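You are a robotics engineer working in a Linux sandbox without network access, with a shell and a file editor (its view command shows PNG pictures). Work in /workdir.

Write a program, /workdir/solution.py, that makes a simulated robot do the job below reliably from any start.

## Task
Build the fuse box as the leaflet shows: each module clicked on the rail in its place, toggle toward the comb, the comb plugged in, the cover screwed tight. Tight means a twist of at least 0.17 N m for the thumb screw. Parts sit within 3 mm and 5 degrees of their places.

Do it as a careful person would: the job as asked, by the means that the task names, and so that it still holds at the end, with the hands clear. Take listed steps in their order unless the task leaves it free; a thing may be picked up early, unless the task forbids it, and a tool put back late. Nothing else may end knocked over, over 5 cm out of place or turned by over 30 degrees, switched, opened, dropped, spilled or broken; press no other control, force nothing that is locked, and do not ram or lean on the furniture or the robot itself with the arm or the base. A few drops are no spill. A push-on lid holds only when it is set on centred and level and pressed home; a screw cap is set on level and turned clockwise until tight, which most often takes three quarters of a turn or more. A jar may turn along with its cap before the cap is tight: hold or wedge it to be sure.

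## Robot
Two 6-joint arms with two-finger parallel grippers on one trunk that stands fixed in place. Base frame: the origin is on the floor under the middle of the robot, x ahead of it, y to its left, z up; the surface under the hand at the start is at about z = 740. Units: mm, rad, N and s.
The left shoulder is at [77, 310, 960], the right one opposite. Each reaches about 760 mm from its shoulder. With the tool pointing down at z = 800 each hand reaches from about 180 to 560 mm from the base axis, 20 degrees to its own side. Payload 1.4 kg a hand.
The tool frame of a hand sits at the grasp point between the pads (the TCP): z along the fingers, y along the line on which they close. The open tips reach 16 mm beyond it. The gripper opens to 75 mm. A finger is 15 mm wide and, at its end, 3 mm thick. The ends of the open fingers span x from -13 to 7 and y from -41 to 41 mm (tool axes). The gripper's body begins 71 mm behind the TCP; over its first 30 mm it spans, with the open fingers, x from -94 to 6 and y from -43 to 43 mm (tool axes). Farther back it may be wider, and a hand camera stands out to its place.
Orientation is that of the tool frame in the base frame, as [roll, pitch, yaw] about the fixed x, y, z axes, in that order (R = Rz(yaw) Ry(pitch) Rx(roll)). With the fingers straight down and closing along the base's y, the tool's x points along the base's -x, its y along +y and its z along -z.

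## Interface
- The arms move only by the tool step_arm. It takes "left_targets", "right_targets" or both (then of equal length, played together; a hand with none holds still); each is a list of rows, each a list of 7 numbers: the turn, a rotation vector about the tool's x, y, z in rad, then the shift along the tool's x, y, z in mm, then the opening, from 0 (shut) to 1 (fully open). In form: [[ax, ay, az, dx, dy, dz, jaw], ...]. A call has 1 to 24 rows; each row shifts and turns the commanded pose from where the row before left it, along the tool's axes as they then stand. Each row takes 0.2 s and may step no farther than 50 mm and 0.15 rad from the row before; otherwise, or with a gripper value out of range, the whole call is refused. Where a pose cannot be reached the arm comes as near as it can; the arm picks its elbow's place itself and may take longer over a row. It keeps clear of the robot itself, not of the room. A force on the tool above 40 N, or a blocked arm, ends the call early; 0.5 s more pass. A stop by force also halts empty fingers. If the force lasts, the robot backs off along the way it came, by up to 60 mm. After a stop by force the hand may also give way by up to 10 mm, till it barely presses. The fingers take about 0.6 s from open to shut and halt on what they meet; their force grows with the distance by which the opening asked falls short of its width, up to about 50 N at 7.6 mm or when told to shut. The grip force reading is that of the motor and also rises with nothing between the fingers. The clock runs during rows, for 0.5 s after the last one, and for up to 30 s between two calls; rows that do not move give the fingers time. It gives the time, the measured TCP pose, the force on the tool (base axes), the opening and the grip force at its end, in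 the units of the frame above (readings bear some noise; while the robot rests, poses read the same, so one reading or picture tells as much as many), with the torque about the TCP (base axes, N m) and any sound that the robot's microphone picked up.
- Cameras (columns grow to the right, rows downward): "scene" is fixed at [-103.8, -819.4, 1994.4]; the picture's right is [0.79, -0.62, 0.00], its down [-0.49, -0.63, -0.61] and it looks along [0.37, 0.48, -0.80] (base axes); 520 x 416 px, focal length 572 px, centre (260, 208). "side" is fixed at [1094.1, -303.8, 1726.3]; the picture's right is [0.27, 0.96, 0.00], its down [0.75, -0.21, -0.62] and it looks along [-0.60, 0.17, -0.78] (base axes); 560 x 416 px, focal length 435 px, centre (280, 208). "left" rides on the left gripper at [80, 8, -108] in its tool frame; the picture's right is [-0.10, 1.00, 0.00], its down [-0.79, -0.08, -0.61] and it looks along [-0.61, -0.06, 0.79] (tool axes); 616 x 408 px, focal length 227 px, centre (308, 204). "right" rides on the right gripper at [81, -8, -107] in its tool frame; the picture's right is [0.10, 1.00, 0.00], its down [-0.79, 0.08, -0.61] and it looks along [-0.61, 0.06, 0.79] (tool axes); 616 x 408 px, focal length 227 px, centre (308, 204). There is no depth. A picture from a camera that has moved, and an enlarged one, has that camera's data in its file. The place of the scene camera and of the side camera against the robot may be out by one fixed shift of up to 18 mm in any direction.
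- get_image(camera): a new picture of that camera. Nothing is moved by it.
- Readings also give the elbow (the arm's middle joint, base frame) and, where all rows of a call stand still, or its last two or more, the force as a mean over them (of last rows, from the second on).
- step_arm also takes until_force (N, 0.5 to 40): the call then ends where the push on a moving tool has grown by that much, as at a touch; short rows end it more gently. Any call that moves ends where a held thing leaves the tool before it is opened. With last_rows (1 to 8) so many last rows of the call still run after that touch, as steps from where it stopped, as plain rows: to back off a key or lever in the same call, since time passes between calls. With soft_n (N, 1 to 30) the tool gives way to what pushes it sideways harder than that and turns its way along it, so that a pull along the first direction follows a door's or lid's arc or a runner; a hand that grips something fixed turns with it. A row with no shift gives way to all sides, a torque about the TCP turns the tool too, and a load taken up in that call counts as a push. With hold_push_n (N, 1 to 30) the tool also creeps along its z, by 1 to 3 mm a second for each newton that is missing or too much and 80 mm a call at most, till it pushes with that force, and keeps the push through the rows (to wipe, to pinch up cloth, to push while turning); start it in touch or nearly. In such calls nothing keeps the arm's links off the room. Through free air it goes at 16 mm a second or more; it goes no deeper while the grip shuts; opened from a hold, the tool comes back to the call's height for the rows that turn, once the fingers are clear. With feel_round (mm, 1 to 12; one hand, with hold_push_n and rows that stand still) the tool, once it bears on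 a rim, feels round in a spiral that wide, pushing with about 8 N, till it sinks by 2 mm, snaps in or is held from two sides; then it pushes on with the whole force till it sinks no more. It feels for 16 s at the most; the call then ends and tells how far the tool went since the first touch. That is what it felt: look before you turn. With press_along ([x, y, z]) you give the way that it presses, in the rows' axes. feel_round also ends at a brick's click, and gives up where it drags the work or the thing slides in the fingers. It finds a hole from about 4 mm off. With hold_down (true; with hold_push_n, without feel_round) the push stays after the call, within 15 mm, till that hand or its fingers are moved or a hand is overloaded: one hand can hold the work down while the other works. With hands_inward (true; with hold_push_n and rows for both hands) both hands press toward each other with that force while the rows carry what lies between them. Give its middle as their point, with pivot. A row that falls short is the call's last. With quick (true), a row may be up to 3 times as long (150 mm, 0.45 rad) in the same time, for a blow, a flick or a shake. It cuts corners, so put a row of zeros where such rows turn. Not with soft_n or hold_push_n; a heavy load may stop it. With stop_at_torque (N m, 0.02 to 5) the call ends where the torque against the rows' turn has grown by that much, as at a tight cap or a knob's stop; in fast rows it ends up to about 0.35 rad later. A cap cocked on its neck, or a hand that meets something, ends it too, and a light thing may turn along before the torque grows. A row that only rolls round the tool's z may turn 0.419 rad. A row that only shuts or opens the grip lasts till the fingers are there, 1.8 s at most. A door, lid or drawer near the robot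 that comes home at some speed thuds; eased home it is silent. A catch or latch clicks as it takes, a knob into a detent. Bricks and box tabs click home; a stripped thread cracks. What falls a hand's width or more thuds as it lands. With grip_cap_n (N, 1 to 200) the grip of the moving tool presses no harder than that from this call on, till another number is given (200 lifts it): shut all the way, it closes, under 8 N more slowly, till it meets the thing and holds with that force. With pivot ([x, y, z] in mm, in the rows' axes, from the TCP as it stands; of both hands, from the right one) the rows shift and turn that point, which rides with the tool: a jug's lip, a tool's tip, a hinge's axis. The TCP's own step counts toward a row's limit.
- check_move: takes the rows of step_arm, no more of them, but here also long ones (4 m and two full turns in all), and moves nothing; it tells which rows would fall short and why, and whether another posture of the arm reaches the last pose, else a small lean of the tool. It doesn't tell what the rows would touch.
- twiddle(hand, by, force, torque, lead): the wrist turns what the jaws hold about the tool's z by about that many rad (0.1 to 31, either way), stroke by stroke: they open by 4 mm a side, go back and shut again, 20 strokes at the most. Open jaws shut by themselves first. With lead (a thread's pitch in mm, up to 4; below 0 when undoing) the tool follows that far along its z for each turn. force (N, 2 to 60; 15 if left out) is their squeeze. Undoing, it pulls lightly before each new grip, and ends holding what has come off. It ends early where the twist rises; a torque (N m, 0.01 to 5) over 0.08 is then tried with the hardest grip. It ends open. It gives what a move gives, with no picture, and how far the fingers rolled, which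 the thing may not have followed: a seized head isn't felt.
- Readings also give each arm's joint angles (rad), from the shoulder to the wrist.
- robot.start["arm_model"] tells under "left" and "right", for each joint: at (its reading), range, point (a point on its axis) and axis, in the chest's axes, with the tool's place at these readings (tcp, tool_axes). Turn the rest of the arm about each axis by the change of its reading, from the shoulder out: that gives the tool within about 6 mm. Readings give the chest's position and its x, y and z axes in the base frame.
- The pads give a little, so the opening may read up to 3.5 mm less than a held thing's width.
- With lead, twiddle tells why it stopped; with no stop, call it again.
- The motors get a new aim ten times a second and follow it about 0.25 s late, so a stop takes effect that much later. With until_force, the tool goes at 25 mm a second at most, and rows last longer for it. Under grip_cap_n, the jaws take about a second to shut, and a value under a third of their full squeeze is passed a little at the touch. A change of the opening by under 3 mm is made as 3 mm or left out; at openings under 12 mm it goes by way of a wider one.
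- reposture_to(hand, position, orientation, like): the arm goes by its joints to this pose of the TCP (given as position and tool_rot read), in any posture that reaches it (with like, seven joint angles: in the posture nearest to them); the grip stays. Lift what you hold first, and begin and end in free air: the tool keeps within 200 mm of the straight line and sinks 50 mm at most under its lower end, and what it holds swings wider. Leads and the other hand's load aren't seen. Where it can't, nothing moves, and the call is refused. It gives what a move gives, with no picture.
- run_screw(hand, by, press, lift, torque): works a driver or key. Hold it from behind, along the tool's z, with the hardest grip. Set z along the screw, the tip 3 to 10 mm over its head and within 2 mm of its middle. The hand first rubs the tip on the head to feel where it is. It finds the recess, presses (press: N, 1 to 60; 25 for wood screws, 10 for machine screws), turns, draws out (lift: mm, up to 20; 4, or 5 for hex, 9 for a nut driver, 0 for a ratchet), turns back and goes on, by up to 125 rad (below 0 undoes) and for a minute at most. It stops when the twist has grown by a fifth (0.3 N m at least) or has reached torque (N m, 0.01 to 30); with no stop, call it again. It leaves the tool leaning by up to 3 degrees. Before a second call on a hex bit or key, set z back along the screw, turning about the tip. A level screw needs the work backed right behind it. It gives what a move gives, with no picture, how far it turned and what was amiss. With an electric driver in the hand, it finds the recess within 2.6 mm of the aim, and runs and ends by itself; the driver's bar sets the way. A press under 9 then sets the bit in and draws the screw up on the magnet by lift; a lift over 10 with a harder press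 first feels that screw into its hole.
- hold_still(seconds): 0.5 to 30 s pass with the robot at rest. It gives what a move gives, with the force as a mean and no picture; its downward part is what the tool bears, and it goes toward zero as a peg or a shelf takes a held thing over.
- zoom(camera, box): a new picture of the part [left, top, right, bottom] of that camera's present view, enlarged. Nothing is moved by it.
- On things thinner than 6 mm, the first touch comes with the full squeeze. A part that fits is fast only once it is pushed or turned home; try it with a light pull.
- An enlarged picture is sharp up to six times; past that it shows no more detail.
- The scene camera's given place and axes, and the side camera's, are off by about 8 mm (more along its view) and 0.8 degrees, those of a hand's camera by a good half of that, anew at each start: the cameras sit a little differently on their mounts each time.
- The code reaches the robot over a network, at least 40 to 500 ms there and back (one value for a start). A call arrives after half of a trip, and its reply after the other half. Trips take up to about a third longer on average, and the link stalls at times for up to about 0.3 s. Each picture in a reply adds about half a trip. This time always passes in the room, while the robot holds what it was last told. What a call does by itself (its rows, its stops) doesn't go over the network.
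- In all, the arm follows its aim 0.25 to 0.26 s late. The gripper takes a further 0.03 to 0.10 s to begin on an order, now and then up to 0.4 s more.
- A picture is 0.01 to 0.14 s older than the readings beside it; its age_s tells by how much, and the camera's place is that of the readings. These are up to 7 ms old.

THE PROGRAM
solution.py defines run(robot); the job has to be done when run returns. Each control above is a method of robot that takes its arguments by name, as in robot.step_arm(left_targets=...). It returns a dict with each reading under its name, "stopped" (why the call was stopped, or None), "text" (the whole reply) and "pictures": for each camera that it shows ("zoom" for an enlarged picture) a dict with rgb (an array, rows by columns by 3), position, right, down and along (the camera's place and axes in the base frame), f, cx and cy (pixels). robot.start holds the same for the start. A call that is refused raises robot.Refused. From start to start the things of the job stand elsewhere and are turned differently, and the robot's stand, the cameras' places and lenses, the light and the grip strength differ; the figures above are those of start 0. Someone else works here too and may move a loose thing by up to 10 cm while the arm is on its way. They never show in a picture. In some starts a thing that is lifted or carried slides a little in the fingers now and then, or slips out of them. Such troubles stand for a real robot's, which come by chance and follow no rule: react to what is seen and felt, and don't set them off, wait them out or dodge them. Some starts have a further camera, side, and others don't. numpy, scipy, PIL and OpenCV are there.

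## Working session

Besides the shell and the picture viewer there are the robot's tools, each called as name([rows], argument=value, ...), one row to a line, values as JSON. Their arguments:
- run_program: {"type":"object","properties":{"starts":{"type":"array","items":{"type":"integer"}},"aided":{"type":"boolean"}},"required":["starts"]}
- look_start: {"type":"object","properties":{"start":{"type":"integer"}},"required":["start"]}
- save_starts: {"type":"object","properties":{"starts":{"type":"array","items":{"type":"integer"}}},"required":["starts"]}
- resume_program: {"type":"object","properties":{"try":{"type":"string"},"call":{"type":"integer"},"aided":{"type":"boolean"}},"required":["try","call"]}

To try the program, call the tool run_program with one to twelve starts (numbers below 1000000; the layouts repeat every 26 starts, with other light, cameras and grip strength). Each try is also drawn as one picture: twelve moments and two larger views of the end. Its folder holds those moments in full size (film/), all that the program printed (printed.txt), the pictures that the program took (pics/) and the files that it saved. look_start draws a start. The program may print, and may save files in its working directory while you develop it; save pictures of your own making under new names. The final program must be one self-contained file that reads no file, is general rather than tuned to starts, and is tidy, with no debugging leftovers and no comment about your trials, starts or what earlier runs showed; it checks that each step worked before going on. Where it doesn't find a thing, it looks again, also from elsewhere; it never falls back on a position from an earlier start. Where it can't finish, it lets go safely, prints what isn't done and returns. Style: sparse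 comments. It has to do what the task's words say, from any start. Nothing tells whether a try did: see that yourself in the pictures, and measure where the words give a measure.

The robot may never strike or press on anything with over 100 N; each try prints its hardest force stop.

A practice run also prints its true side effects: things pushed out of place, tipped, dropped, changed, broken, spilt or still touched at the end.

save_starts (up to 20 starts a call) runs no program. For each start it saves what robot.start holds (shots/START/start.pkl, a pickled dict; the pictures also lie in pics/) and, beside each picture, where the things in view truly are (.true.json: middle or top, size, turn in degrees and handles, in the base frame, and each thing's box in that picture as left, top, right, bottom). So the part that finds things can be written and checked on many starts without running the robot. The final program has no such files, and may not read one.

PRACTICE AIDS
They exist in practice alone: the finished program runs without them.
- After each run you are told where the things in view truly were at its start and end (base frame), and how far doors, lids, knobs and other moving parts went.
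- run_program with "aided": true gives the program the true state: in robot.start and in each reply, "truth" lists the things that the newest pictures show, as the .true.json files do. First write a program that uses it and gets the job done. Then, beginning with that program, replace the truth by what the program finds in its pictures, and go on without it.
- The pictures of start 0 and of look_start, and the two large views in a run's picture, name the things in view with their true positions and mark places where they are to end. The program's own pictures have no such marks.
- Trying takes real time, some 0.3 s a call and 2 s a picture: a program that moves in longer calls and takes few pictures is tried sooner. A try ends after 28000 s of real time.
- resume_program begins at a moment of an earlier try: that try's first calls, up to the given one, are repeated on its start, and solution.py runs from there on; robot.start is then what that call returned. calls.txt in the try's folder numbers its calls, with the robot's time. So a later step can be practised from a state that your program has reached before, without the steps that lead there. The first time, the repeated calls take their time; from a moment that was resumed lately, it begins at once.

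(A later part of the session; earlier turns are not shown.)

View /workdir/w/o.png

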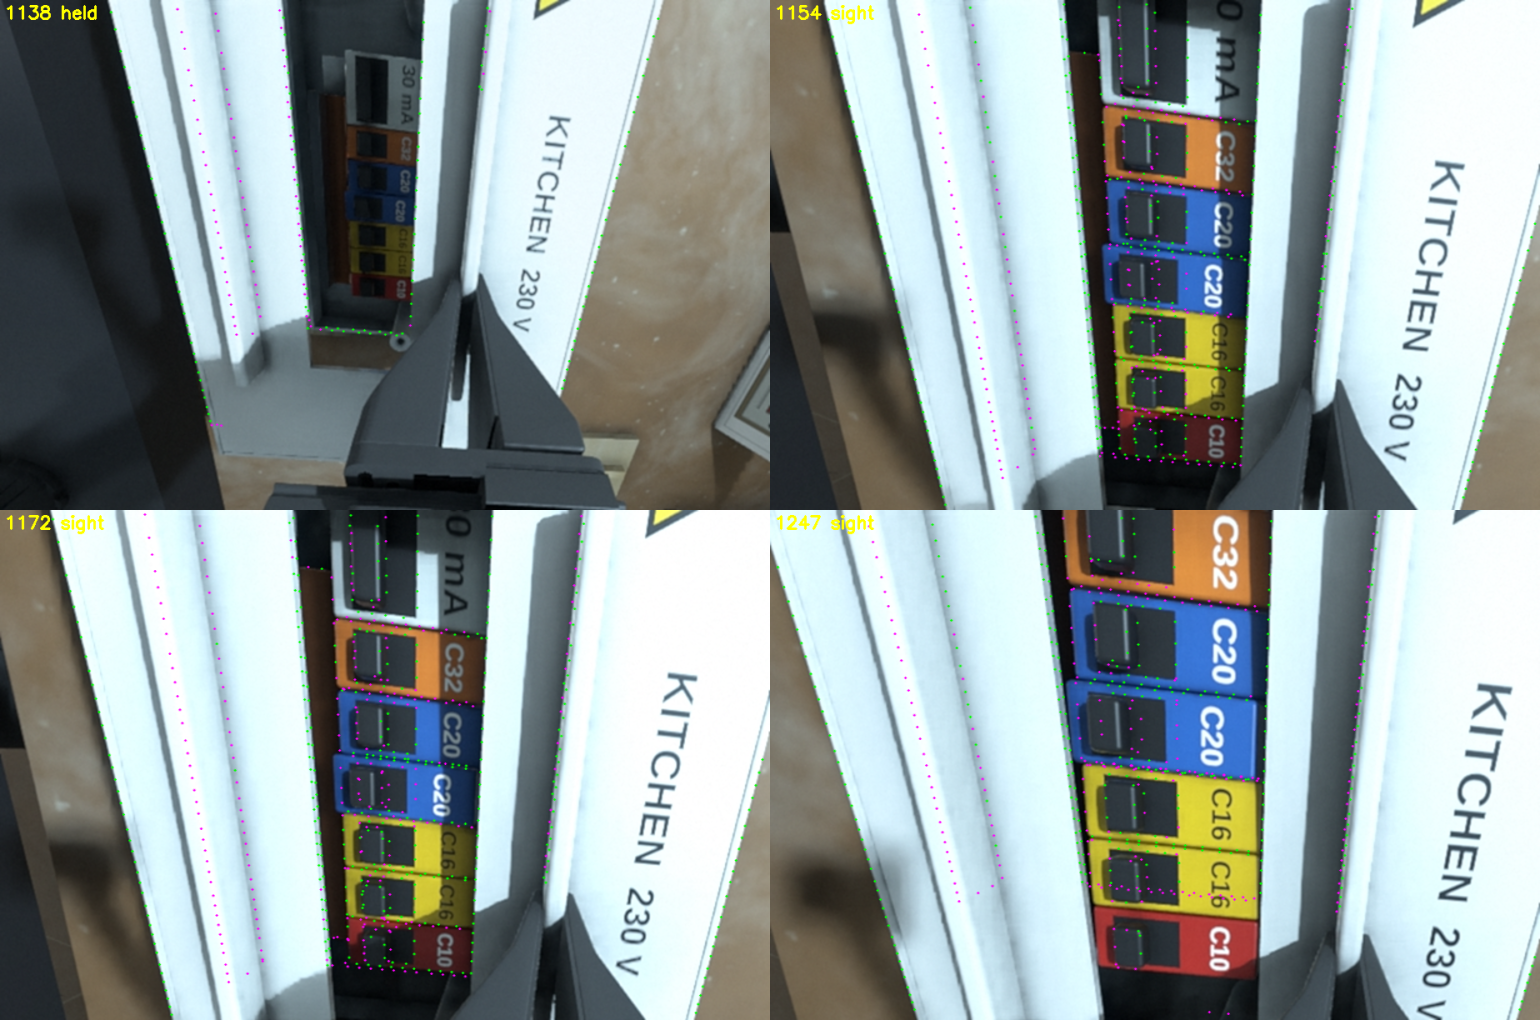

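```bash
cd /workdir; cat w/src/d_fit.py; cat w/exp/pv.py; cat w/exp/harness.py
```

```text
from c_models import *

# ---------------------------------------------------------------- pictures and model fitting

class Guess:
    """A pose under estimation, with its prior. Without a spread it is held fixed."""

    def __init__(self, T, mm=None, deg=None, about=(0, 0, 0), start=None):
        self.T, self.prior, self.about = (T if start is None else start).copy(), T.copy(), np.array(about, float)
        self.weight = None
        if mm is not None:
            spread = np.concatenate([np.broadcast_to(mm, 3), np.broadcast_to(deg, 3) * DEG])
            self.weight = np.diag(1 / spread ** 2)

    def centre(self):
        return apply(self.T, self.about)

    def offset(self):
        return np.concatenate([self.centre() - apply(self.prior, self.about), rotvec(self.T[:3, :3] @ self.prior[:3, :3].T)])

    def nudge(self, d):
        self.T = shift(*d[:3]) @ turn(d[3:], self.centre()) @ self.T


def camera_pose(picture):
    R = np.column_stack([picture["right"], picture["down"], picture["along"]]).astype(float)
    u, _, vt = np.linalg.svd(R)
    return pose(picture["position"], u @ vt)


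def find_blobs(image, paint):
    u, v, top = chroma(image)
    if paint in ("black", "white"):
        small = cv2.resize(image, None, fx=0.25, fy=0.25, interpolation=cv2.INTER_AREA).clip(0, 255).astype(np.uint8)
        around = cv2.resize(cv2.medianBlur(small, 41), image.shape[1::-1]).astype(np.float32) + 10
        if paint == "black":
            masks = [(top < share * around.max(axis=2)) & (v < tint) for share, tint in ((0.6, 0.12), (0.8, 0.02))]
        else:
            masks = [(image[..., 2] > share * around[..., 2]) & (np.hypot(u, v) < 0.13) for share in (1.0, 1.3)]
    else:
        pu, pv = PAINTS[paint][:2]
        size = math.hypot(pu, pv)
        share, off = (u * pu + v * pv) / size ** 2, np.abs(u * pv - v * pu) / size
        masks = [(share > least) & (off < 0.04 + 0.14 * share) & (top > 45) for least in (0.55, 0.75)]
    found = []
    for mask in masks:
        mask = cv2.morphologyEx(mask.astype(np.uint8), cv2.MORPH_CLOSE, np.ones((3, 3)))
        _, _, stats, middles = cv2.connectedComponentsWithStats(cv2.morphologyEx(mask, cv2.MORPH_OPEN, np.ones((2, 2))))
        found += [(2 * middle, 4.0 * area) for middle, area in zip(middles[1:], stats[1:, 4]) if area > 10]
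    return found


class View:
    """A picture with the estimate of the pose that it was taken from."""

    def __init__(self, picture, eye, gains=1.0):
        self.f, self.c = float(picture["f"]), np.array([picture["cx"], picture["cy"]]) - 0.5
        self.rgb = np.asarray(picture["rgb"])
        self.size = np.array(self.rgb.shape[1::-1])
        self.eye, self.riders = eye, []
        self.balance(gains)

    def balance(self, gains):
        self.gains, self._levels, self._blobs = np.float32(gains), [], {}

    def blobs(self, paint):
        """Patches of a paint: the middle and the area of each, in pixels."""
        if paint not in self._blobs:
            self._blobs[paint] = find_blobs(self.level(1).astype(np.float32), paint)
        return self._blobs[paint]

    def level(self, k):
        if not self._levels:
            raw = self.rgb.astype(np.float32)
            glare = np.clip(np.maximum((raw.min(axis=2, keepdims=True) - 215) / 30, (raw - 232) / 18), 0, 1)
            raw *= self.gains + glare * (1 - self.gains)
            self._levels.append(cv2.convertScaleAbs(cv2.GaussianBlur(raw, (0, 0), 0.6)))
        while len(self._levels) <= k:
            self._levels.append(cv2.pyrDown(self._levels[-1]))
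        return self._levels[k]

    def sample(self, uv, k=0):
        flat = (uv / 2 ** k).reshape(len(uv), -1, 2).astype(np.float32)
        out = cv2.remap(self.level(k), flat, None, cv2.INTER_LINEAR, borderMode=cv2.BORDER_REPLICATE)
        return out.reshape(*uv.shape[:-1], 3).astype(np.float32)

    def pixels(self, local):
        return local[..., :2] / np.maximum(local[..., 2:], 1e-3) * self.f + self.c

    def project(self, points):
        return self.pixels(apply(inv(self.eye.T), points))

    def rays(self, uv):
        uv = np.asarray(uv, float)
        return np.concatenate([(uv - self.c) / self.f, np.ones((*uv.shape[:-1], 1))], axis=-1)

    def on_level(self, uv, height):
        d = self.rays(uv) @ self.eye.T[:3, :3].T
        return self.eye.T[:3, 3] + d * (height - self.eye.T[2, 3]) / np.minimum(d[..., 2:], -1e-3)

    def scale(self, point):
        """Pixels per mm at a point."""
        return self.f / max(apply(inv(self.eye.T), point)[2], 40.0)

    def inside(self, uv, border=3):
        return np.all((uv > border) & (uv < self.size - 1 - border), axis=-1)

    def hidden(self, local, others):
        """Which points (camera frame) lie behind other shapes."""
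        out = np.zeros(len(local), bool)
        if not len(local):
            return out
        C = inv(self.eye.T)
        directions = local / np.linalg.norm(local, axis=1, keepdims=True)
        for shape, T, swell in self.riders + [(s, C @ T, w) for s, T, w in others]:
            middle = apply(T, shape.middle)
            reach, radius = np.linalg.norm(middle), shape.radius + 2 * swell
            near = ~out
            if reach > radius:
                near &= directions @ middle > math.sqrt(reach ** 2 - radius ** 2)
            if near.any():
                back = inv(T)
                out[near] = shape.bulk.cast(back[:3, 3], local[near] @ back[:3, :3].T, swell) > 1
        return out


class Outline:
    """The points of a shape's edges that a view should show, with the paints on both sides."""

    def __init__(self, view, shape, T, others=(), k=0, most=260):
        M = inv(view.eye.T) @ T
        back = inv(M)
        eye = back[:3, 3]
        a, b, n1, n2 = np.moveaxis(shape.edges, 1, 0)
        front1, front2 = np.sum((eye - a) * n1, axis=1) > 0, np.sum((eye - a) * n2, axis=1) > 0
        smooth = np.sum(n1 * n2, axis=1) > 0.7
        index = np.flatnonzero(np.where(smooth, front1 ^ front2, front1 | front2))
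        a, b = a[index], b[index]
        depth = np.maximum(apply(M, (a + b) / 2)[:, 2], 90)
        length = np.linalg.norm((b - a) @ M[:2, :3].T, axis=1) * view.f / depth
        ends = np.cumsum(length)
        spacing = max(3.0 * 2 ** k, ends[-1] / (30 * most))
        at = np.arange(0.5, ends[-1], spacing)
        which = np.searchsorted(ends, at)
        share = 1 - (ends[which] - at) / length[which]
        points = a[which] + share[:, None] * (b - a)[which]
        local = apply(M, points)
        framed = np.flatnonzero((local[:, 2] > 30) & view.inside(view.pixels(local)))
        self.count = 0
        if not len(framed):
            return
        for budget in (int(2.2 * most), 8 * most):
            keep = framed[np.linspace(0, len(framed) - 1, min(len(framed), budget)).astype(int)]
            keep = keep[shape.cast(eye, points[keep] - eye) < 1 + 0.35 / local[keep, 2]]
            facing = len(keep)
            keep = keep[~view.hidden(local[keep], others)]
            if len(keep) > most / 2 or budget >= len(framed):
                break
        if not len(keep):
            return
        uv = view.pixels(local[keep])
        along = view.pixels(local[keep] + 1e-3 * (b - a)[which[keep]] @ M[:3, :3].T) - uv
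        normal = along[:, ::-1] * [1, -1] / (np.linalg.norm(along, axis=1, keepdims=True) + 1e-12)
        side = 2.0 * 2 ** k * normal
        _, paint, faces = shape.cast(eye, view.rays(np.vstack([uv - side, uv + side])) @ back[:3, :3].T, faces=True)
        paint, faces = paint.reshape(2, -1), faces.reshape(2, -1, 3)
        same = paint[0] == paint[1]
        good = ~same | ((np.sum(faces[0] * faces[1], axis=1) < 0.75) & (paint[0] >= 0))
        self.shown = len(keep) / facing
        keep = keep[good]
        self.count = len(keep)
        self.mm = (np.linalg.norm(b - a, axis=1) / (length + 1e-9))[which[keep]] * spacing * max(1.0, len(framed) / budget)
        self.points, self.uv, self.normal, self.paint = points[keep], uv[good], normal[good], paint[:, good]
        self.edge, self.share = index[which[keep]], share[keep]
        lit = (faces[1] - faces[0])[good] @ T[2, :3]
        self.lighter = np.where(same[good] & (np.abs(lit) > 0.6), np.sign(lit), 0)
        black = (self.paint == PAINT["black"]).astype(int)
        self.lighter = np.where(same[good], self.lighter, black[0] - black[1])

    def measure(self, view, k, reach):
        """Edges found along each normal: their offsets in pixels and how well each fits."""
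        step = 2 ** k
        s = np.arange(-reach - 2, reach + 3) * step
        line = self.uv[:, None] + s[None, :, None] * self.normal[:, None]
        along = 1.3 * step * (self.normal[:, ::-1] * [1, -1])[:, None]
        before, on, after = view.sample(line - along, k), view.sample(line, k), view.sample(line + along, k)
        colour = (before + on + after) / 3
        rise = colour[:, 2:] - colour[:, :-2]
        noise = 5 + 0.045 * colour[:, 1:-1].mean(axis=2)
        across = np.sqrt(np.mean(rise ** 2, axis=2) + 2 * np.var(rise, axis=2))
        lengthwise = np.sqrt(np.mean((after - before)[:, 2:-2] ** 2, axis=2))
        left, mid, right = across[:, :-2], across[:, 1:-1], across[:, 2:]
        self.offsets = s[2:-2] + step * np.clip(0.5 * (left - right) / np.minimum(left - 2 * mid + right, -1e-3), -0.5, 0.5)
        fit = ((mid >= left) & (mid > right)) * mid ** 2 / (mid ** 2 + noise[:, 1:-1] ** 2 + 2 * lengthwise ** 2)
        fit *= np.where(rise[:, 1:-1].sum(axis=2) * self.lighter[:, None] < 0, 0.35, 1.0)
        sides = colour[:, :-4], colour[:, 4:]
        for own, other in ((0, 1), (1, 0)):
            paint = np.where(self.paint[own] < 0, ANY, self.paint[own])[:, None]
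            fit *= 0.2 + 0.8 * likeness(sides[own], paint)
            tinted = (self.paint[other] != self.paint[own])[:, None] & (PAINT_TABLE[paint, 2] > 0)
            fit *= np.where(tinted, 1 - 0.5 * likeness(sides[other], paint), 1.0)
        self.fits = fit * view.inside(line[:, 2:-2], 1)

    def scores(self, view, point):
        """How well each point lies on an edge of the picture, given a point at the shape's distance."""
        self.measure(view, 0, 3)
        return np.max(self.fits * np.exp(-0.5 * (self.offsets / max(1.1, 0.35 * view.scale(point))) ** 2), axis=1)


def edge_slopes(view, outline, world):
    """Change of each edge offset (pixels) with a shift of its point in the base frame."""
    local = apply(inv(view.eye.T), world)
    n = outline.normal
    slope = np.column_stack([n, -np.sum(n * local[:, :2], axis=1) / local[:, 2]]) * view.f / local[:, 2:]
    return slope @ view.eye.T[:3, :3].T


def fit(sights, mm, least=0.0):
    """Adjusts the poses of shapes and cameras so that model edges meet picture edges.

    sights: (view, shape, guess, shapes in the way); mm: how far off the edges may be at first."""
    free = list({id(g): g for view, _, guess, _ in sights for g in (guess, view.eye) if g.weight is not None}.values())
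    column = {id(g): slice(6 * i, 6 * i + 6) for i, g in enumerate(free)}
    scales = [view.scale(apply(guess.T, shape.middle)) for view, shape, guess, _ in sights]
    information = np.zeros((6 * len(free),) * 2)
    while True:
        last = mm * max(scales) < 3.5 or mm <= least
        terms = []
        for (view, shape, guess, others), scale in zip(sights, scales):
            pixels = max(mm * scale, 2.0)
            k = int(np.clip(math.ceil(math.log2(pixels / 9)), 0, 2))
            outline = Outline(view, shape, guess.T, others, k, 260 + 4 * len(shape.solids))
            if outline.count < 4:
                continue
            outline.measure(view, k, min(14, math.ceil(pixels / 2 ** k) + 1))
            world = apply(guess.T, outline.points)
            slope = edge_slopes(view, outline, world)
            J = np.zeros((outline.count, 6 * len(free)))
            for g, sign in ((guess, 1), (view.eye, -1)):
                if g.weight is not None:
                    J[:, column[id(g)]] = sign * np.hstack([slope, np.cross(world - g.centre(), slope)])
            terms.append((outline, J, pixels, 2 ** k))
        prior, pull = np.zeros_like(information), np.zeros(6 * len(free))
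        for g in free:
            prior[column[id(g)], column[id(g)]] = g.weight
            pull[column[id(g)]] = -g.weight @ g.offset()
        d = np.zeros(6 * len(free))
        for share in (0.6, 0.6, 0.45, 0.45, 0.33, 0.33, 0.25, 0.25):
            information, target = prior.copy(), pull.copy()
            for outline, J, pixels, step in terms:
                width = max(share * pixels, 0.6 * step)
                w = outline.fits * np.exp(-0.5 * ((outline.offsets - (J @ d)[:, None]) / width) ** 2)
                total = w.sum(axis=1) + 1e-9
                weight = total / (total + 0.2) / (2 * width + 0.3) ** 2
                information += J.T @ (J * weight[:, None])
                target += J.T @ (weight * (w * outline.offsets).sum(axis=1) / total)
            d = np.linalg.solve(information, target)
        for g in free:
            g.nudge(d[column[id(g)]])
        if last:
            break
        mm *= 0.45
    if free:
        covariance = np.linalg.inv(information)
        for g in free:
            g.covariance = covariance[column[id(g)], column[id(g)]]


def speck(view, T):
    """How clearly something small and light shows where the top of a screw's knob should be."""
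    grid = np.moveaxis(np.mgrid[-18:18.1:0.5, -18:18.1:0.5, 0:1][..., 0], 0, -1)
    radius, top = np.linalg.norm(grid, axis=-1), apply(T, grid + SCREW.high[2] * Z)
    uv, inner = view.project(top), radius < 7.5
    if (unit(view.eye.T[:3, 3] - T[:3, 3]) @ T[:3, 2] < 0.7 or not view.inside(uv[inner]).all()
            or view.hidden(apply(inv(view.eye.T), top[inner][::20]), []).any()):
        return 0.0
    light = np.where(radius < 10, view.sample(uv).min(axis=-1), 255).astype(np.uint8)
    specks = cv2.morphologyEx(light, cv2.MORPH_TOPHAT, cv2.getStructuringElement(cv2.MORPH_ELLIPSE, (15, 15)))
    return np.percentile(specks[inner], 95) / (np.median(light[inner]) + 20.0)


def agreement(view, shape, T, others=()):
    """How well a view shows a shape at a pose (0 to 1), and on how many edge points that rests."""
    outline = Outline(view, shape, T, others)
    if outline.count < 6:
        return 0.0, 0
    score = float(outline.scores(view, apply(T, shape.middle)).mean())
    if shape is SCREW and score > 0.2:  # one that stands on its head has the same outline from above
        score *= float(np.interp(speck(view, T), (0.17, 0.36), (1.0, 0.35)))
    return score, outline.count


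class Finder:
    """Slides shapes over a picture, to find poses that are too far off for fitting."""

    BINS = 8

    def __init__(self, view, shape, middle, mm):
        scale = view.scale(middle)
        self.view, self.shape, self.mm = view, shape, mm
        self.k = k = int(np.clip(round(math.log2(scale * np.clip(max(shape.radius / 24, mm / 25), 0.9, 4.5))), 0, 3))
        image, pad = view.level(k), (1.5 * shape.radius + mm) * scale / 2 ** k + 8
        centre, size = view.project(middle) / 2 ** k, np.array(image.shape[1::-1])
        self.corner = np.clip(centre - pad, 0, size - 8).astype(int)
        (left, top), (right, bottom) = self.corner, np.clip(centre + pad, self.corner + 8, size).astype(int)
        self.image = image[top:bottom, left:right].astype(np.float32)
        gx, gy = cv2.Sobel(self.image, -1, 1, 0, scale=0.25), cv2.Sobel(self.image, -1, 0, 1, scale=0.25)
        xx, yy, xy = (gx * gx).mean(axis=2), (gy * gy).mean(axis=2), (gx * gy).mean(axis=2)
        power = xx + yy + (8 + 0.06 * self.image.mean(axis=2)) ** 2
        self.edges = []
        for a in np.arange(self.BINS) * math.pi / self.BINS:
            c, s = math.cos(a), math.sin(a)
            response = ((c * c * xx + s * s * yy + 2 * c * s * xy) / power) ** 3
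            self.edges.append(cv2.GaussianBlur(response.astype(np.float32), (0, 0), 0.9))
        self.paints = {}

    def paint_map(self, paint):
        if paint not in self.paints:
            self.paints[paint] = likeness(self.image, np.array(paint)).astype(np.float32)
        return self.paints[paint]

    @staticmethod
    def gather(image, uv, reach, blank):
        """Sum of an image over points, for every shift within reach."""
        low, high = uv.min(axis=0) - reach, uv.max(axis=0) + reach + 1
        M = np.float32([[1, 0, -low[0]], [0, 1, -low[1]]])
        part = cv2.warpAffine(image, M, tuple(int(v) for v in high - low), flags=cv2.INTER_NEAREST, borderValue=blank)
        windows = np.lib.stride_tricks.sliding_window_view(part, (2 * reach + 1,) * 2)
        at = uv - low - reach
        return windows[at[:, 1], at[:, 0]].sum(axis=0)

    def slide(self, T, others=()):
        """The best score for shifts of a pose on its level, and the pose that gives it."""
        view, shape, step = self.view, self.shape, 2 ** self.k
        outline = Outline(view, shape, T, others, self.k, most=130)
        if outline.count < 8:
            return 0.0, T
        middle = apply(T, shape.middle)
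        reach = int(min(60, self.mm * view.scale(middle) / step + 1))
        uv = outline.uv / step - self.corner
        bins = np.round(np.arctan2(outline.normal[:, 1], outline.normal[:, 0]) / math.pi * self.BINS).astype(int) % self.BINS
        cells = np.round(uv).astype(int)
        edges = sum(self.gather(self.edges[b], cells[bins == b], reach, 0.15) for b in np.unique(bins)) / outline.count
        paints = outline.paint.ravel()
        sides = np.round(np.vstack([uv - 2 * outline.normal, uv + 2 * outline.normal])).astype(int)
        opposite = outline.paint[::-1].ravel()
        colour, total = 0.0, 1e-9
        for paint in np.unique(paints[(paints >= 0) & (paints != ANY)]):
            own, beside = paints == paint, (opposite == paint) & (paints < 0)
            weight = math.sqrt(own.sum())
            agree = self.gather(self.paint_map(paint), sides[own], reach, 0.3) / own.sum()
            if beside.any():
                agree = agree - 0.5 * self.gather(self.paint_map(paint), sides[beside], reach, 0.3) / own.sum()
            colour, total = colour + weight * agree, total + weight
        score = edges * (0.25 + np.maximum(colour / total, 0))
        row, col = np.unravel_index(score.argmax(), score.shape)
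        moved = view.on_level(view.project(middle) + (np.array([col, row]) - reach) * step, middle[2])
        return float(score[row, col]), shift(*moved - middle) @ T
import sys;sys.path[:0]=['/workdir/w']
from show import *
from PIL import Image
def pic(run,n):
    d=f'/workdir/runs/{run}'
    calls=[l.split() for l in open(d+'/calls.txt')]
    P=sorted(glob.glob(d+'/pics/*.json'),key=lambda f:int(os.path.basename(f).split('_')[0]));P=[p for p in P if not os.path.basename(p).startswith('000')]
    p=dict(zip([int(c[0]) for c in calls if c[3] in('zoom','get_image')],P))[n]
    j=json.load(open(p));j['rgb']=np.array(Image.open(p[:-4]+'png').convert('RGB'));return j
def view(run,n,gains=1.0):
    j=pic(run,n);return View(j,Guess(camera_pose(j)),gains)
import sys,pickle,time,os,json,traceback,builtins,glob,io
os.environ['OMP_NUM_THREADS']='1'
sys.path[:0]=['/workdir/w/src','/workdir/w','/workdir/w/exp']
import importlib
TOP=importlib.import_module(sorted(os.path.basename(f)[:-3] for f in glob.glob('/workdir/w/src/?_*.py'))[-1])
globals().update({k:v for k,v in vars(TOP).items() if not k.startswith('__')})
np.set_printoptions(precision=1,suppress=True,linewidth=190)
SHAPES={k:v for k,v in vars(TOP).items() if isinstance(v,Shape)}
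SHAPES.update({'BRK'+k:v for k,v in BREAKERS.items()});SHAPES.update({'BAR'+k:v for k,v in BARS.items()})
class Wall(BaseException): pass
class Proxy:
    def __init__(s,r,n=0): s.r,s.n,s.start,s.Refused,s.t,s.truth=r,n,r.start,r.Refused,r.start['t'],r.start.get('truth')
    def __getattr__(s,k):
        f=getattr(s.r,k)
        def call(**a):
            if time.time()-T0>LIMIT[0]: raise Wall('wall limit')
            s.n+=1;o=f(**a);s.t=o.get('t',s.t);s.last=o
            if o.get('truth'): s.truth=o['truth']
            h=[l for l in o['text'].splitlines() if l.startswith('heard')]
            if h: print(*h)
            if k not in('step_arm','zoom','get_image','reposture_to'): print(k,[l for l in o['text'].splitlines() if not l.startswith(('t:','left','right','chest'))])
            return o
        return call
R=[None];T0=time.time();LIMIT=[5400]
class P(pickle.Pickler):
    def persistent_id(s,o):
        if isinstance(o,Proxy): return 'robot'
        if isinstance(o,Shape):
            for k,v in SHAPES.items():
                if v is o: return k
            for k,v in FINGERS.items():
                if v is o: return k
            if o.solids[0] is BOX.solids[0]: return ['ALL',[(s.corners.tolist(),s.paint,s.flat,s.plain) for s in o.solids[1:]]]
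class U(pickle.Unpickler):
    def find_class(s,m,n): return getattr(TOP,n) if m[1:2]=='_' else super().find_class(m,n)
    def persistent_load(s,k): return Shape((BOX.solids[:1] if k[0]=='ALL' else BOX.solids)+[Solid(c,list(PAINTS)[p],f,l) for c,p,f,l in k[1]]) if isinstance(k,list) else R[0] if k=='robot' else SHAPES[k] if isinstance(k,str) else fingers(2*k[0],2*k[1])
def dump(o,f):
    with open(f,'wb') as h: P(h).dump(o)
def undump(f): return U(open(f,'rb')).load()
def mark(job,name=''):
    for a in job.arms: a.reply=None
    t,job.planner.tables=job.planner.tables,{}
    dump((job,R[0].n),f'state{R[0].n}.pkl');job.planner.tables=t;print('== STATE',name,'t',R[0].t,'cpu',time.process_time(),'wall',time.time()-T0)
_print=builtins.print
LOGF=[None];BRIEF=[]
def _p(*a,**k):
    if LOGF[0] is None: LOGF[0]=open('log.txt','w')
    a=[round(float(x),2) if isinstance(x,(float,np.floating)) else x for x in a]
    _print(f'[{R[0].n}]' if R[0] else '',*a,**k,flush=True,file=LOGF[0])
    if str(a[0]).startswith(('TROUBLE','STOP')): BRIEF.append(f'[{R[0].n}]'+' '.join(map(str,a)).replace('TROUBLE Trying again:','')[:70])
def draw(view,items,name=''):
    k=1.0 if view.size[0]>900 else 1.5
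    im=cv2.resize(view.rgb,None,fx=k,fy=k,interpolation=cv2.INTER_CUBIC)
    for shape,T,others in items:
        o=Outline(view,shape,T,others,most=300)
        if not o.count: continue
        o.measure(view,0,3); s=np.max(o.fits*np.exp(-.5*(o.offsets/1.2)**2),1)
        for p,q in zip((o.uv+.5)*k-.5,s): cv2.circle(im,(int(p[0]*16),int(p[1]*16)),14,(0,255,0) if q>.3 else (255,0,255),-1,cv2.LINE_AA,4)
    cv2.putText(im,name,(5,22),0,.7,(255,255,0),2);return im
LOG={}
def snap(view,items,name=''):
    n=getattr(view,'n',R[0].n);v=copy.copy(view);v.arm=None;v._levels=[];v._blobs={};v.eye=Guess(view.eye.T);v.rgb=cv2.imencode('.png',view.rgb)[1]
    os.makedirs('v',exist_ok=True);dump((v,items,name),f'v/{n:04d}_{name.replace(" ","_")}.pkl')
def wrap_(cls,name,after):
    f=getattr(cls,name)
    def g(s,*a,**k):
        o=f(s,*a,**k);after(s,o,*a);return o
    setattr(cls,name,g)
def hook():
    builtins.snap=snap
    builtins.print=_p
    fs=Arm.send
    def send(s,aims,*a,**k):
        m0,a0,l0=s.motors.copy(),s.aim.copy(),s.lead.copy();o=fs(s,aims,*a,**k)
        with open('moves.pkl','ab') as h: pickle.dump((R[0].n,s.name,sys._getframe(1).f_code.co_name,s.part and s.part.name,m0,a0,np.array(aims),s.motors,s.aim,l0,s.force,o),h)
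        return o
    Arm.send=send
    wrap_(Job,'install',lambda s,o,t:mark(s,t.name))
    fb=Job.recover
    def bo(s):
        mark(s,'trouble');fb(s)
    Job.recover=bo
    wrap_(Job,'survey',lambda s,o:(setattr(s,'surveyed',True),mark(s,'survey')))
    wrap_(Arm,'view',lambda s,o,*a:setattr(o,'n',R[0].n))
    wrap_(Scene,'track',lambda s,o,v,t,*a:snap(v,[(t.shape,t.T,s.solids([t],1.))],'track '+t.name))
    wrap_(Scene,'see_box',lambda s,o,v,*a:snap(v,[(s.assembly,s.box.T if o is None else o,s.loose(2.))],'box'))
    f=Scene.see_held
    def g(s,v):
        o=f(s,v);snap(v,[(v.arm.part.shape,v.eye.T@inv(v.arm.mount)@v.arm.grasp,[])],'held');return o
    Scene.see_held=g
    wrap_(Scene,'accept',lambda s,o,vs,t,*a:len(vs)<4 and [snap(v,[(t.shape,t.T,s.solids([t],1.))] if t.T is not None else [],'find '+t.name) for v in vs])
def begin(robot,state=None):
    R[0]=Proxy(robot);hook()
    if state is None: return None
    job,R[0].n=undump('/workdir/runs/'+state+'.pkl');job.__class__=Job;job.surveyed=True
    class F: start=pickle.load(open('/workdir/shots/0/start.pkl','rb'))
    fresh=Job(F)
    for a,b in zip([job,job.scene,job.planner]+job.arms+job.scene.things,[fresh,fresh.scene,fresh.planner]+fresh.arms+fresh.scene.things):
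        for k,v in vars(b).items():
            if k not in vars(a) or k in('rests','mark','weight'): setattr(a,k,v)
    for a,b in zip(job.scene.things,fresh.scene.things):
        if a.goal is not None: a.goal=min((t.goal for t in fresh.scene.parts if t.name==a.name),key=lambda g:gap(g,a.goal)[0])
    job.scene.seat(job.scene.bars[0],job.scene.bars[0].seated)
    for a in job.arms:
        m=a.kin.forward(a.motors);a.read(robot.start);d=gap(m,a.kin.forward(a.motors));print('resume gap',a.name,d[0],a.width)
        if d[0]>3: a.resync(a.motors)
    return job
def report(S):
    for t in S.things:
        if t.T is not None: print('  ',t.name,t.middle,'up',t.T[2,:3].round(1),'yaw',heading(t.T[:3,0])/DEG)
        else: print('  ',t.name,'MISSING')
def rel(a,goal):
    E=inv(goal@a.grasp)@a.T@a.grasp;return np.r_[E[:3,3],rotvec(E)/DEG]

def guarded(J,f):
    try: f();mark(J,'end')
    except (Exception,Wall): e=traceback.format_exc();print(e);mark(J,'crash');BRIEF.append(' '.join(l.strip()[-70:] for l in e.splitlines()[-4:] if '^' not in l))
    _print('seated',sum(t.seated for t in J.scene.parts),*BRIEF[-6:],sep='|')
```

```bash
cd /workdir; awk '/\[7[6-9][0-9]\]/{f=1} f' runs/052_start64/log.txt | cut -c1-200 | head -150
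```

```text
[766] detect comb 0.37 (array([ 755.4, -122.6,  749. ]), array([0. , 0.6, 0.8]))
[774] detect comb 0.32 (array([ 755.4, -122.6,  749. ]), array([0. , 0.6, 0.8]))
[774] detect comb 0.42 (array([ 755.4, -122.6,  749. ]), array([0. , 0.6, 0.8]))
[774] chain comb None
[774] chain comb None
[774] chain comb None
[774] TROUBLE Trying again: found no way to handle the comb.
[774] == STATE trouble t 1293.8 cpu 153.53 wall 1568.88
[783] box right 0.5 off [ 2.7 -0.1  0.4  1.1  0.9  0.2]
[783] chain comb None
[785] track comb 0.32 [-8.2  3.2  7.4] z 741.7
[785] chain comb None
[785] chain comb None
[785] TROUBLE Trying again: found no way to handle the comb.
[785] == STATE trouble t 1357.2 cpu 159.01 wall 1615.19
[791] box right 0.49 off [ 2.1 -0.3  0.4 -0.2  3.3  1.3]
[791] chain comb None
[793] track comb 0.21 [ 6.8  8.1 -0.7] z 738.9
[800] detect comb 0.0 False
[807] detect comb 0.4 (array([ 571.2, -303.8,  763.8]), array([-0.,  0.,  1.]))
[807] chain comb ['right 6.6 air', 'left 12.0 air', 'right 6.6 fit']
[810] around cover board 0.34 207 0.11 [ 0.6 -0.5 -7.5]
[810] around cover 0.71 135 0.38 [-1.1 -0.4 -0.1]
[810] around thumb screw 0.64 78 0.08 [-6.3 -3.7  0.4]
[810] track comb 0.34 [-0.8 -6.2 -2. ] z 749.7
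[812] track comb 0.35 [-1.2  0.7 -1. ] z 748.7
[819] at grasp [-1.   0.5 -0.8 -0.1  0.1  0.2]
[820] closed comb 5.8 of 6.6
[823] held comb 0.17 0.3 [-0.8  0.1  0.2  0.  -0.   0.1]
[823] chain comb ['right 6.6 air', 'left 12.0 air', 'right 6.6 fit']
[826] held comb 0.21 0.25 [0. 0. 0. 0. 0. 0.]
[831] offered 0.23 0.41 0.49 0.19 [-0.1  1.6 -6.  -1.8  1.4 -0. ] [-1.1 -1.3 -0.8 -1.3  1.4  0.3]
[832] TROUBLE Trying again: the comb was not seen in the other hand.
[832] == STATE trouble t 1451.7 cpu 171.65 wall 1717.65
[840] box left 0.48 off [ 1.5 -1.3 -0.1 -7.8 10.3  3.3]
[840] chain comb ['right 6.6 air', 'left 12.0 air', 'right 6.6 fit']
[845] held comb 0.26 0.3 [0. 0. 0. 0. 0. 0.]
[850] offered 0.26 0.5 0.35 0.48 [-0.   3.5 -6.  -1.4  3.   1.6] [-0.3  1.8 -2.  -1.6  2.4  0.4]
[853] offered 0.25 0.42 0.31 0.45 [-1.   0.1  0.3 -0.7  0.2  0. ] [-0.   0.1 -0.2 -0.3  0.3  0. ]
[859] closed comb 0.0 of 12.0
[861] TROUBLE Trying again: the fingers missed the comb.
[861] == STATE trouble t 1517.8 cpu 175.42 wall 1789.04
[869] box left 0.5 off [  1.6  -1.9   0.1 -10.1   8.2   3.2]
[869] chain comb ['right 6.6 air', 'left 12.0 air', 'right 6.6 fit']
[874] held comb 0.17 0.2 [0. 0. 0. 0. 0. 0.]
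[878] offered 0.28 0.39 0.54 0.23 [ 0.  -0.4 -0.6 -1.7 -0.8 -1. ] [ 0.4 -4.2  0.3 -1.7 -0.6 -0.6]
[881] offered 0.21 0.46 0.55 0.13 [ 0.9 -7.4 -0.2 -3.1 -1.5 -2.3] [ 1.8 -5.9  0.3 -3.6 -2.1 -2.4]
[882] TROUBLE Trying again: the comb was not seen in the other hand.
[882] == STATE trouble t 1568.6 cpu 178.8 wall 1843.77
[890] box left 0.5 off [ 1.  -0.9 -0.1 -7.7 10.7  3. ]
[890] chain comb ['right 6.6 air', 'left 12.0 air', 'right 6.6 fit']
[895] held comb 0.18 0.22 [ 0.  0.  0.  0. -0.  0.]
[900] offered 0.21 0.54 0.35 0.47 [ -3.8  11.1 -10.4   0.1   5.1   5.9] [-2.5  8.3 -5.8 -0.5  4.3  4.4]
[903] offered 0.23 0.38 0.33 0.44 [-0.9 -1.2  0.7 -0.6  0.2 -0.1] [-0.2 -0.1  0.1 -0.1  0.3  0.1]
[907] closed comb 0.0 of 12.0
[909] TROUBLE Trying again: the fingers missed the comb.
[909] == STATE trouble t 1631.3 cpu 182.7 wall 1909.27
[917] box left 0.51 off [ 0.9 -1.   0.1 -5.9  8.   1. ]
[917] chain comb ['right 6.6 air', 'left 12.0 air', 'right 6.6 fit']
[922] held comb 0.17 0.25 [-51.4   0.3  14.4  -0.   -0.   -0.2]
[926] offered 0.26 0.5 0.49 0.23 [-1.1  1.5  0.5 -0.3  0.9  0.8] [ 0.  -1.8  0.1 -0.7  0.2  0.1]
[929] offered 0.27 0.44 0.49 0.18 [ 1.9 -2.   1.4  1.  -4.5 -4.3] [ 2.2 -1.4  1.2  0.8 -3.9 -3.9]
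[936] closed comb 0.0 of 12.0
[938] TROUBLE Trying again: the fingers missed the comb.
[938] == STATE trouble t 1695.2 cpu 186.1 wall 1978.0
[946] box left 0.5 off [ 0.8  0.   0.1 -3.9  7.6  1.8]
[946] chain comb ['right 6.6 air', 'left 12.0 air', 'right 6.6 fit']
[951] held comb 0.21 0.25 [ 0.  0.  0. -0.  0. -0.]
[955] offered 0.21 0.51 0.49 0.23 [-0.3  3.5 -6.8 -0.1  1.7  2.2] [-0.2  0.9 -0.9 -0.6  1.2  0.8]
[956] TROUBLE Trying again: the comb was not seen in the other hand.
[956] put down comb [534.4 -89.8 774.3] 16.27
[974] Not done: comb, cover, thumb screw, thumb screw.
[974] == STATE end t 1785.0 cpu 189.23 wall 2059.28
```

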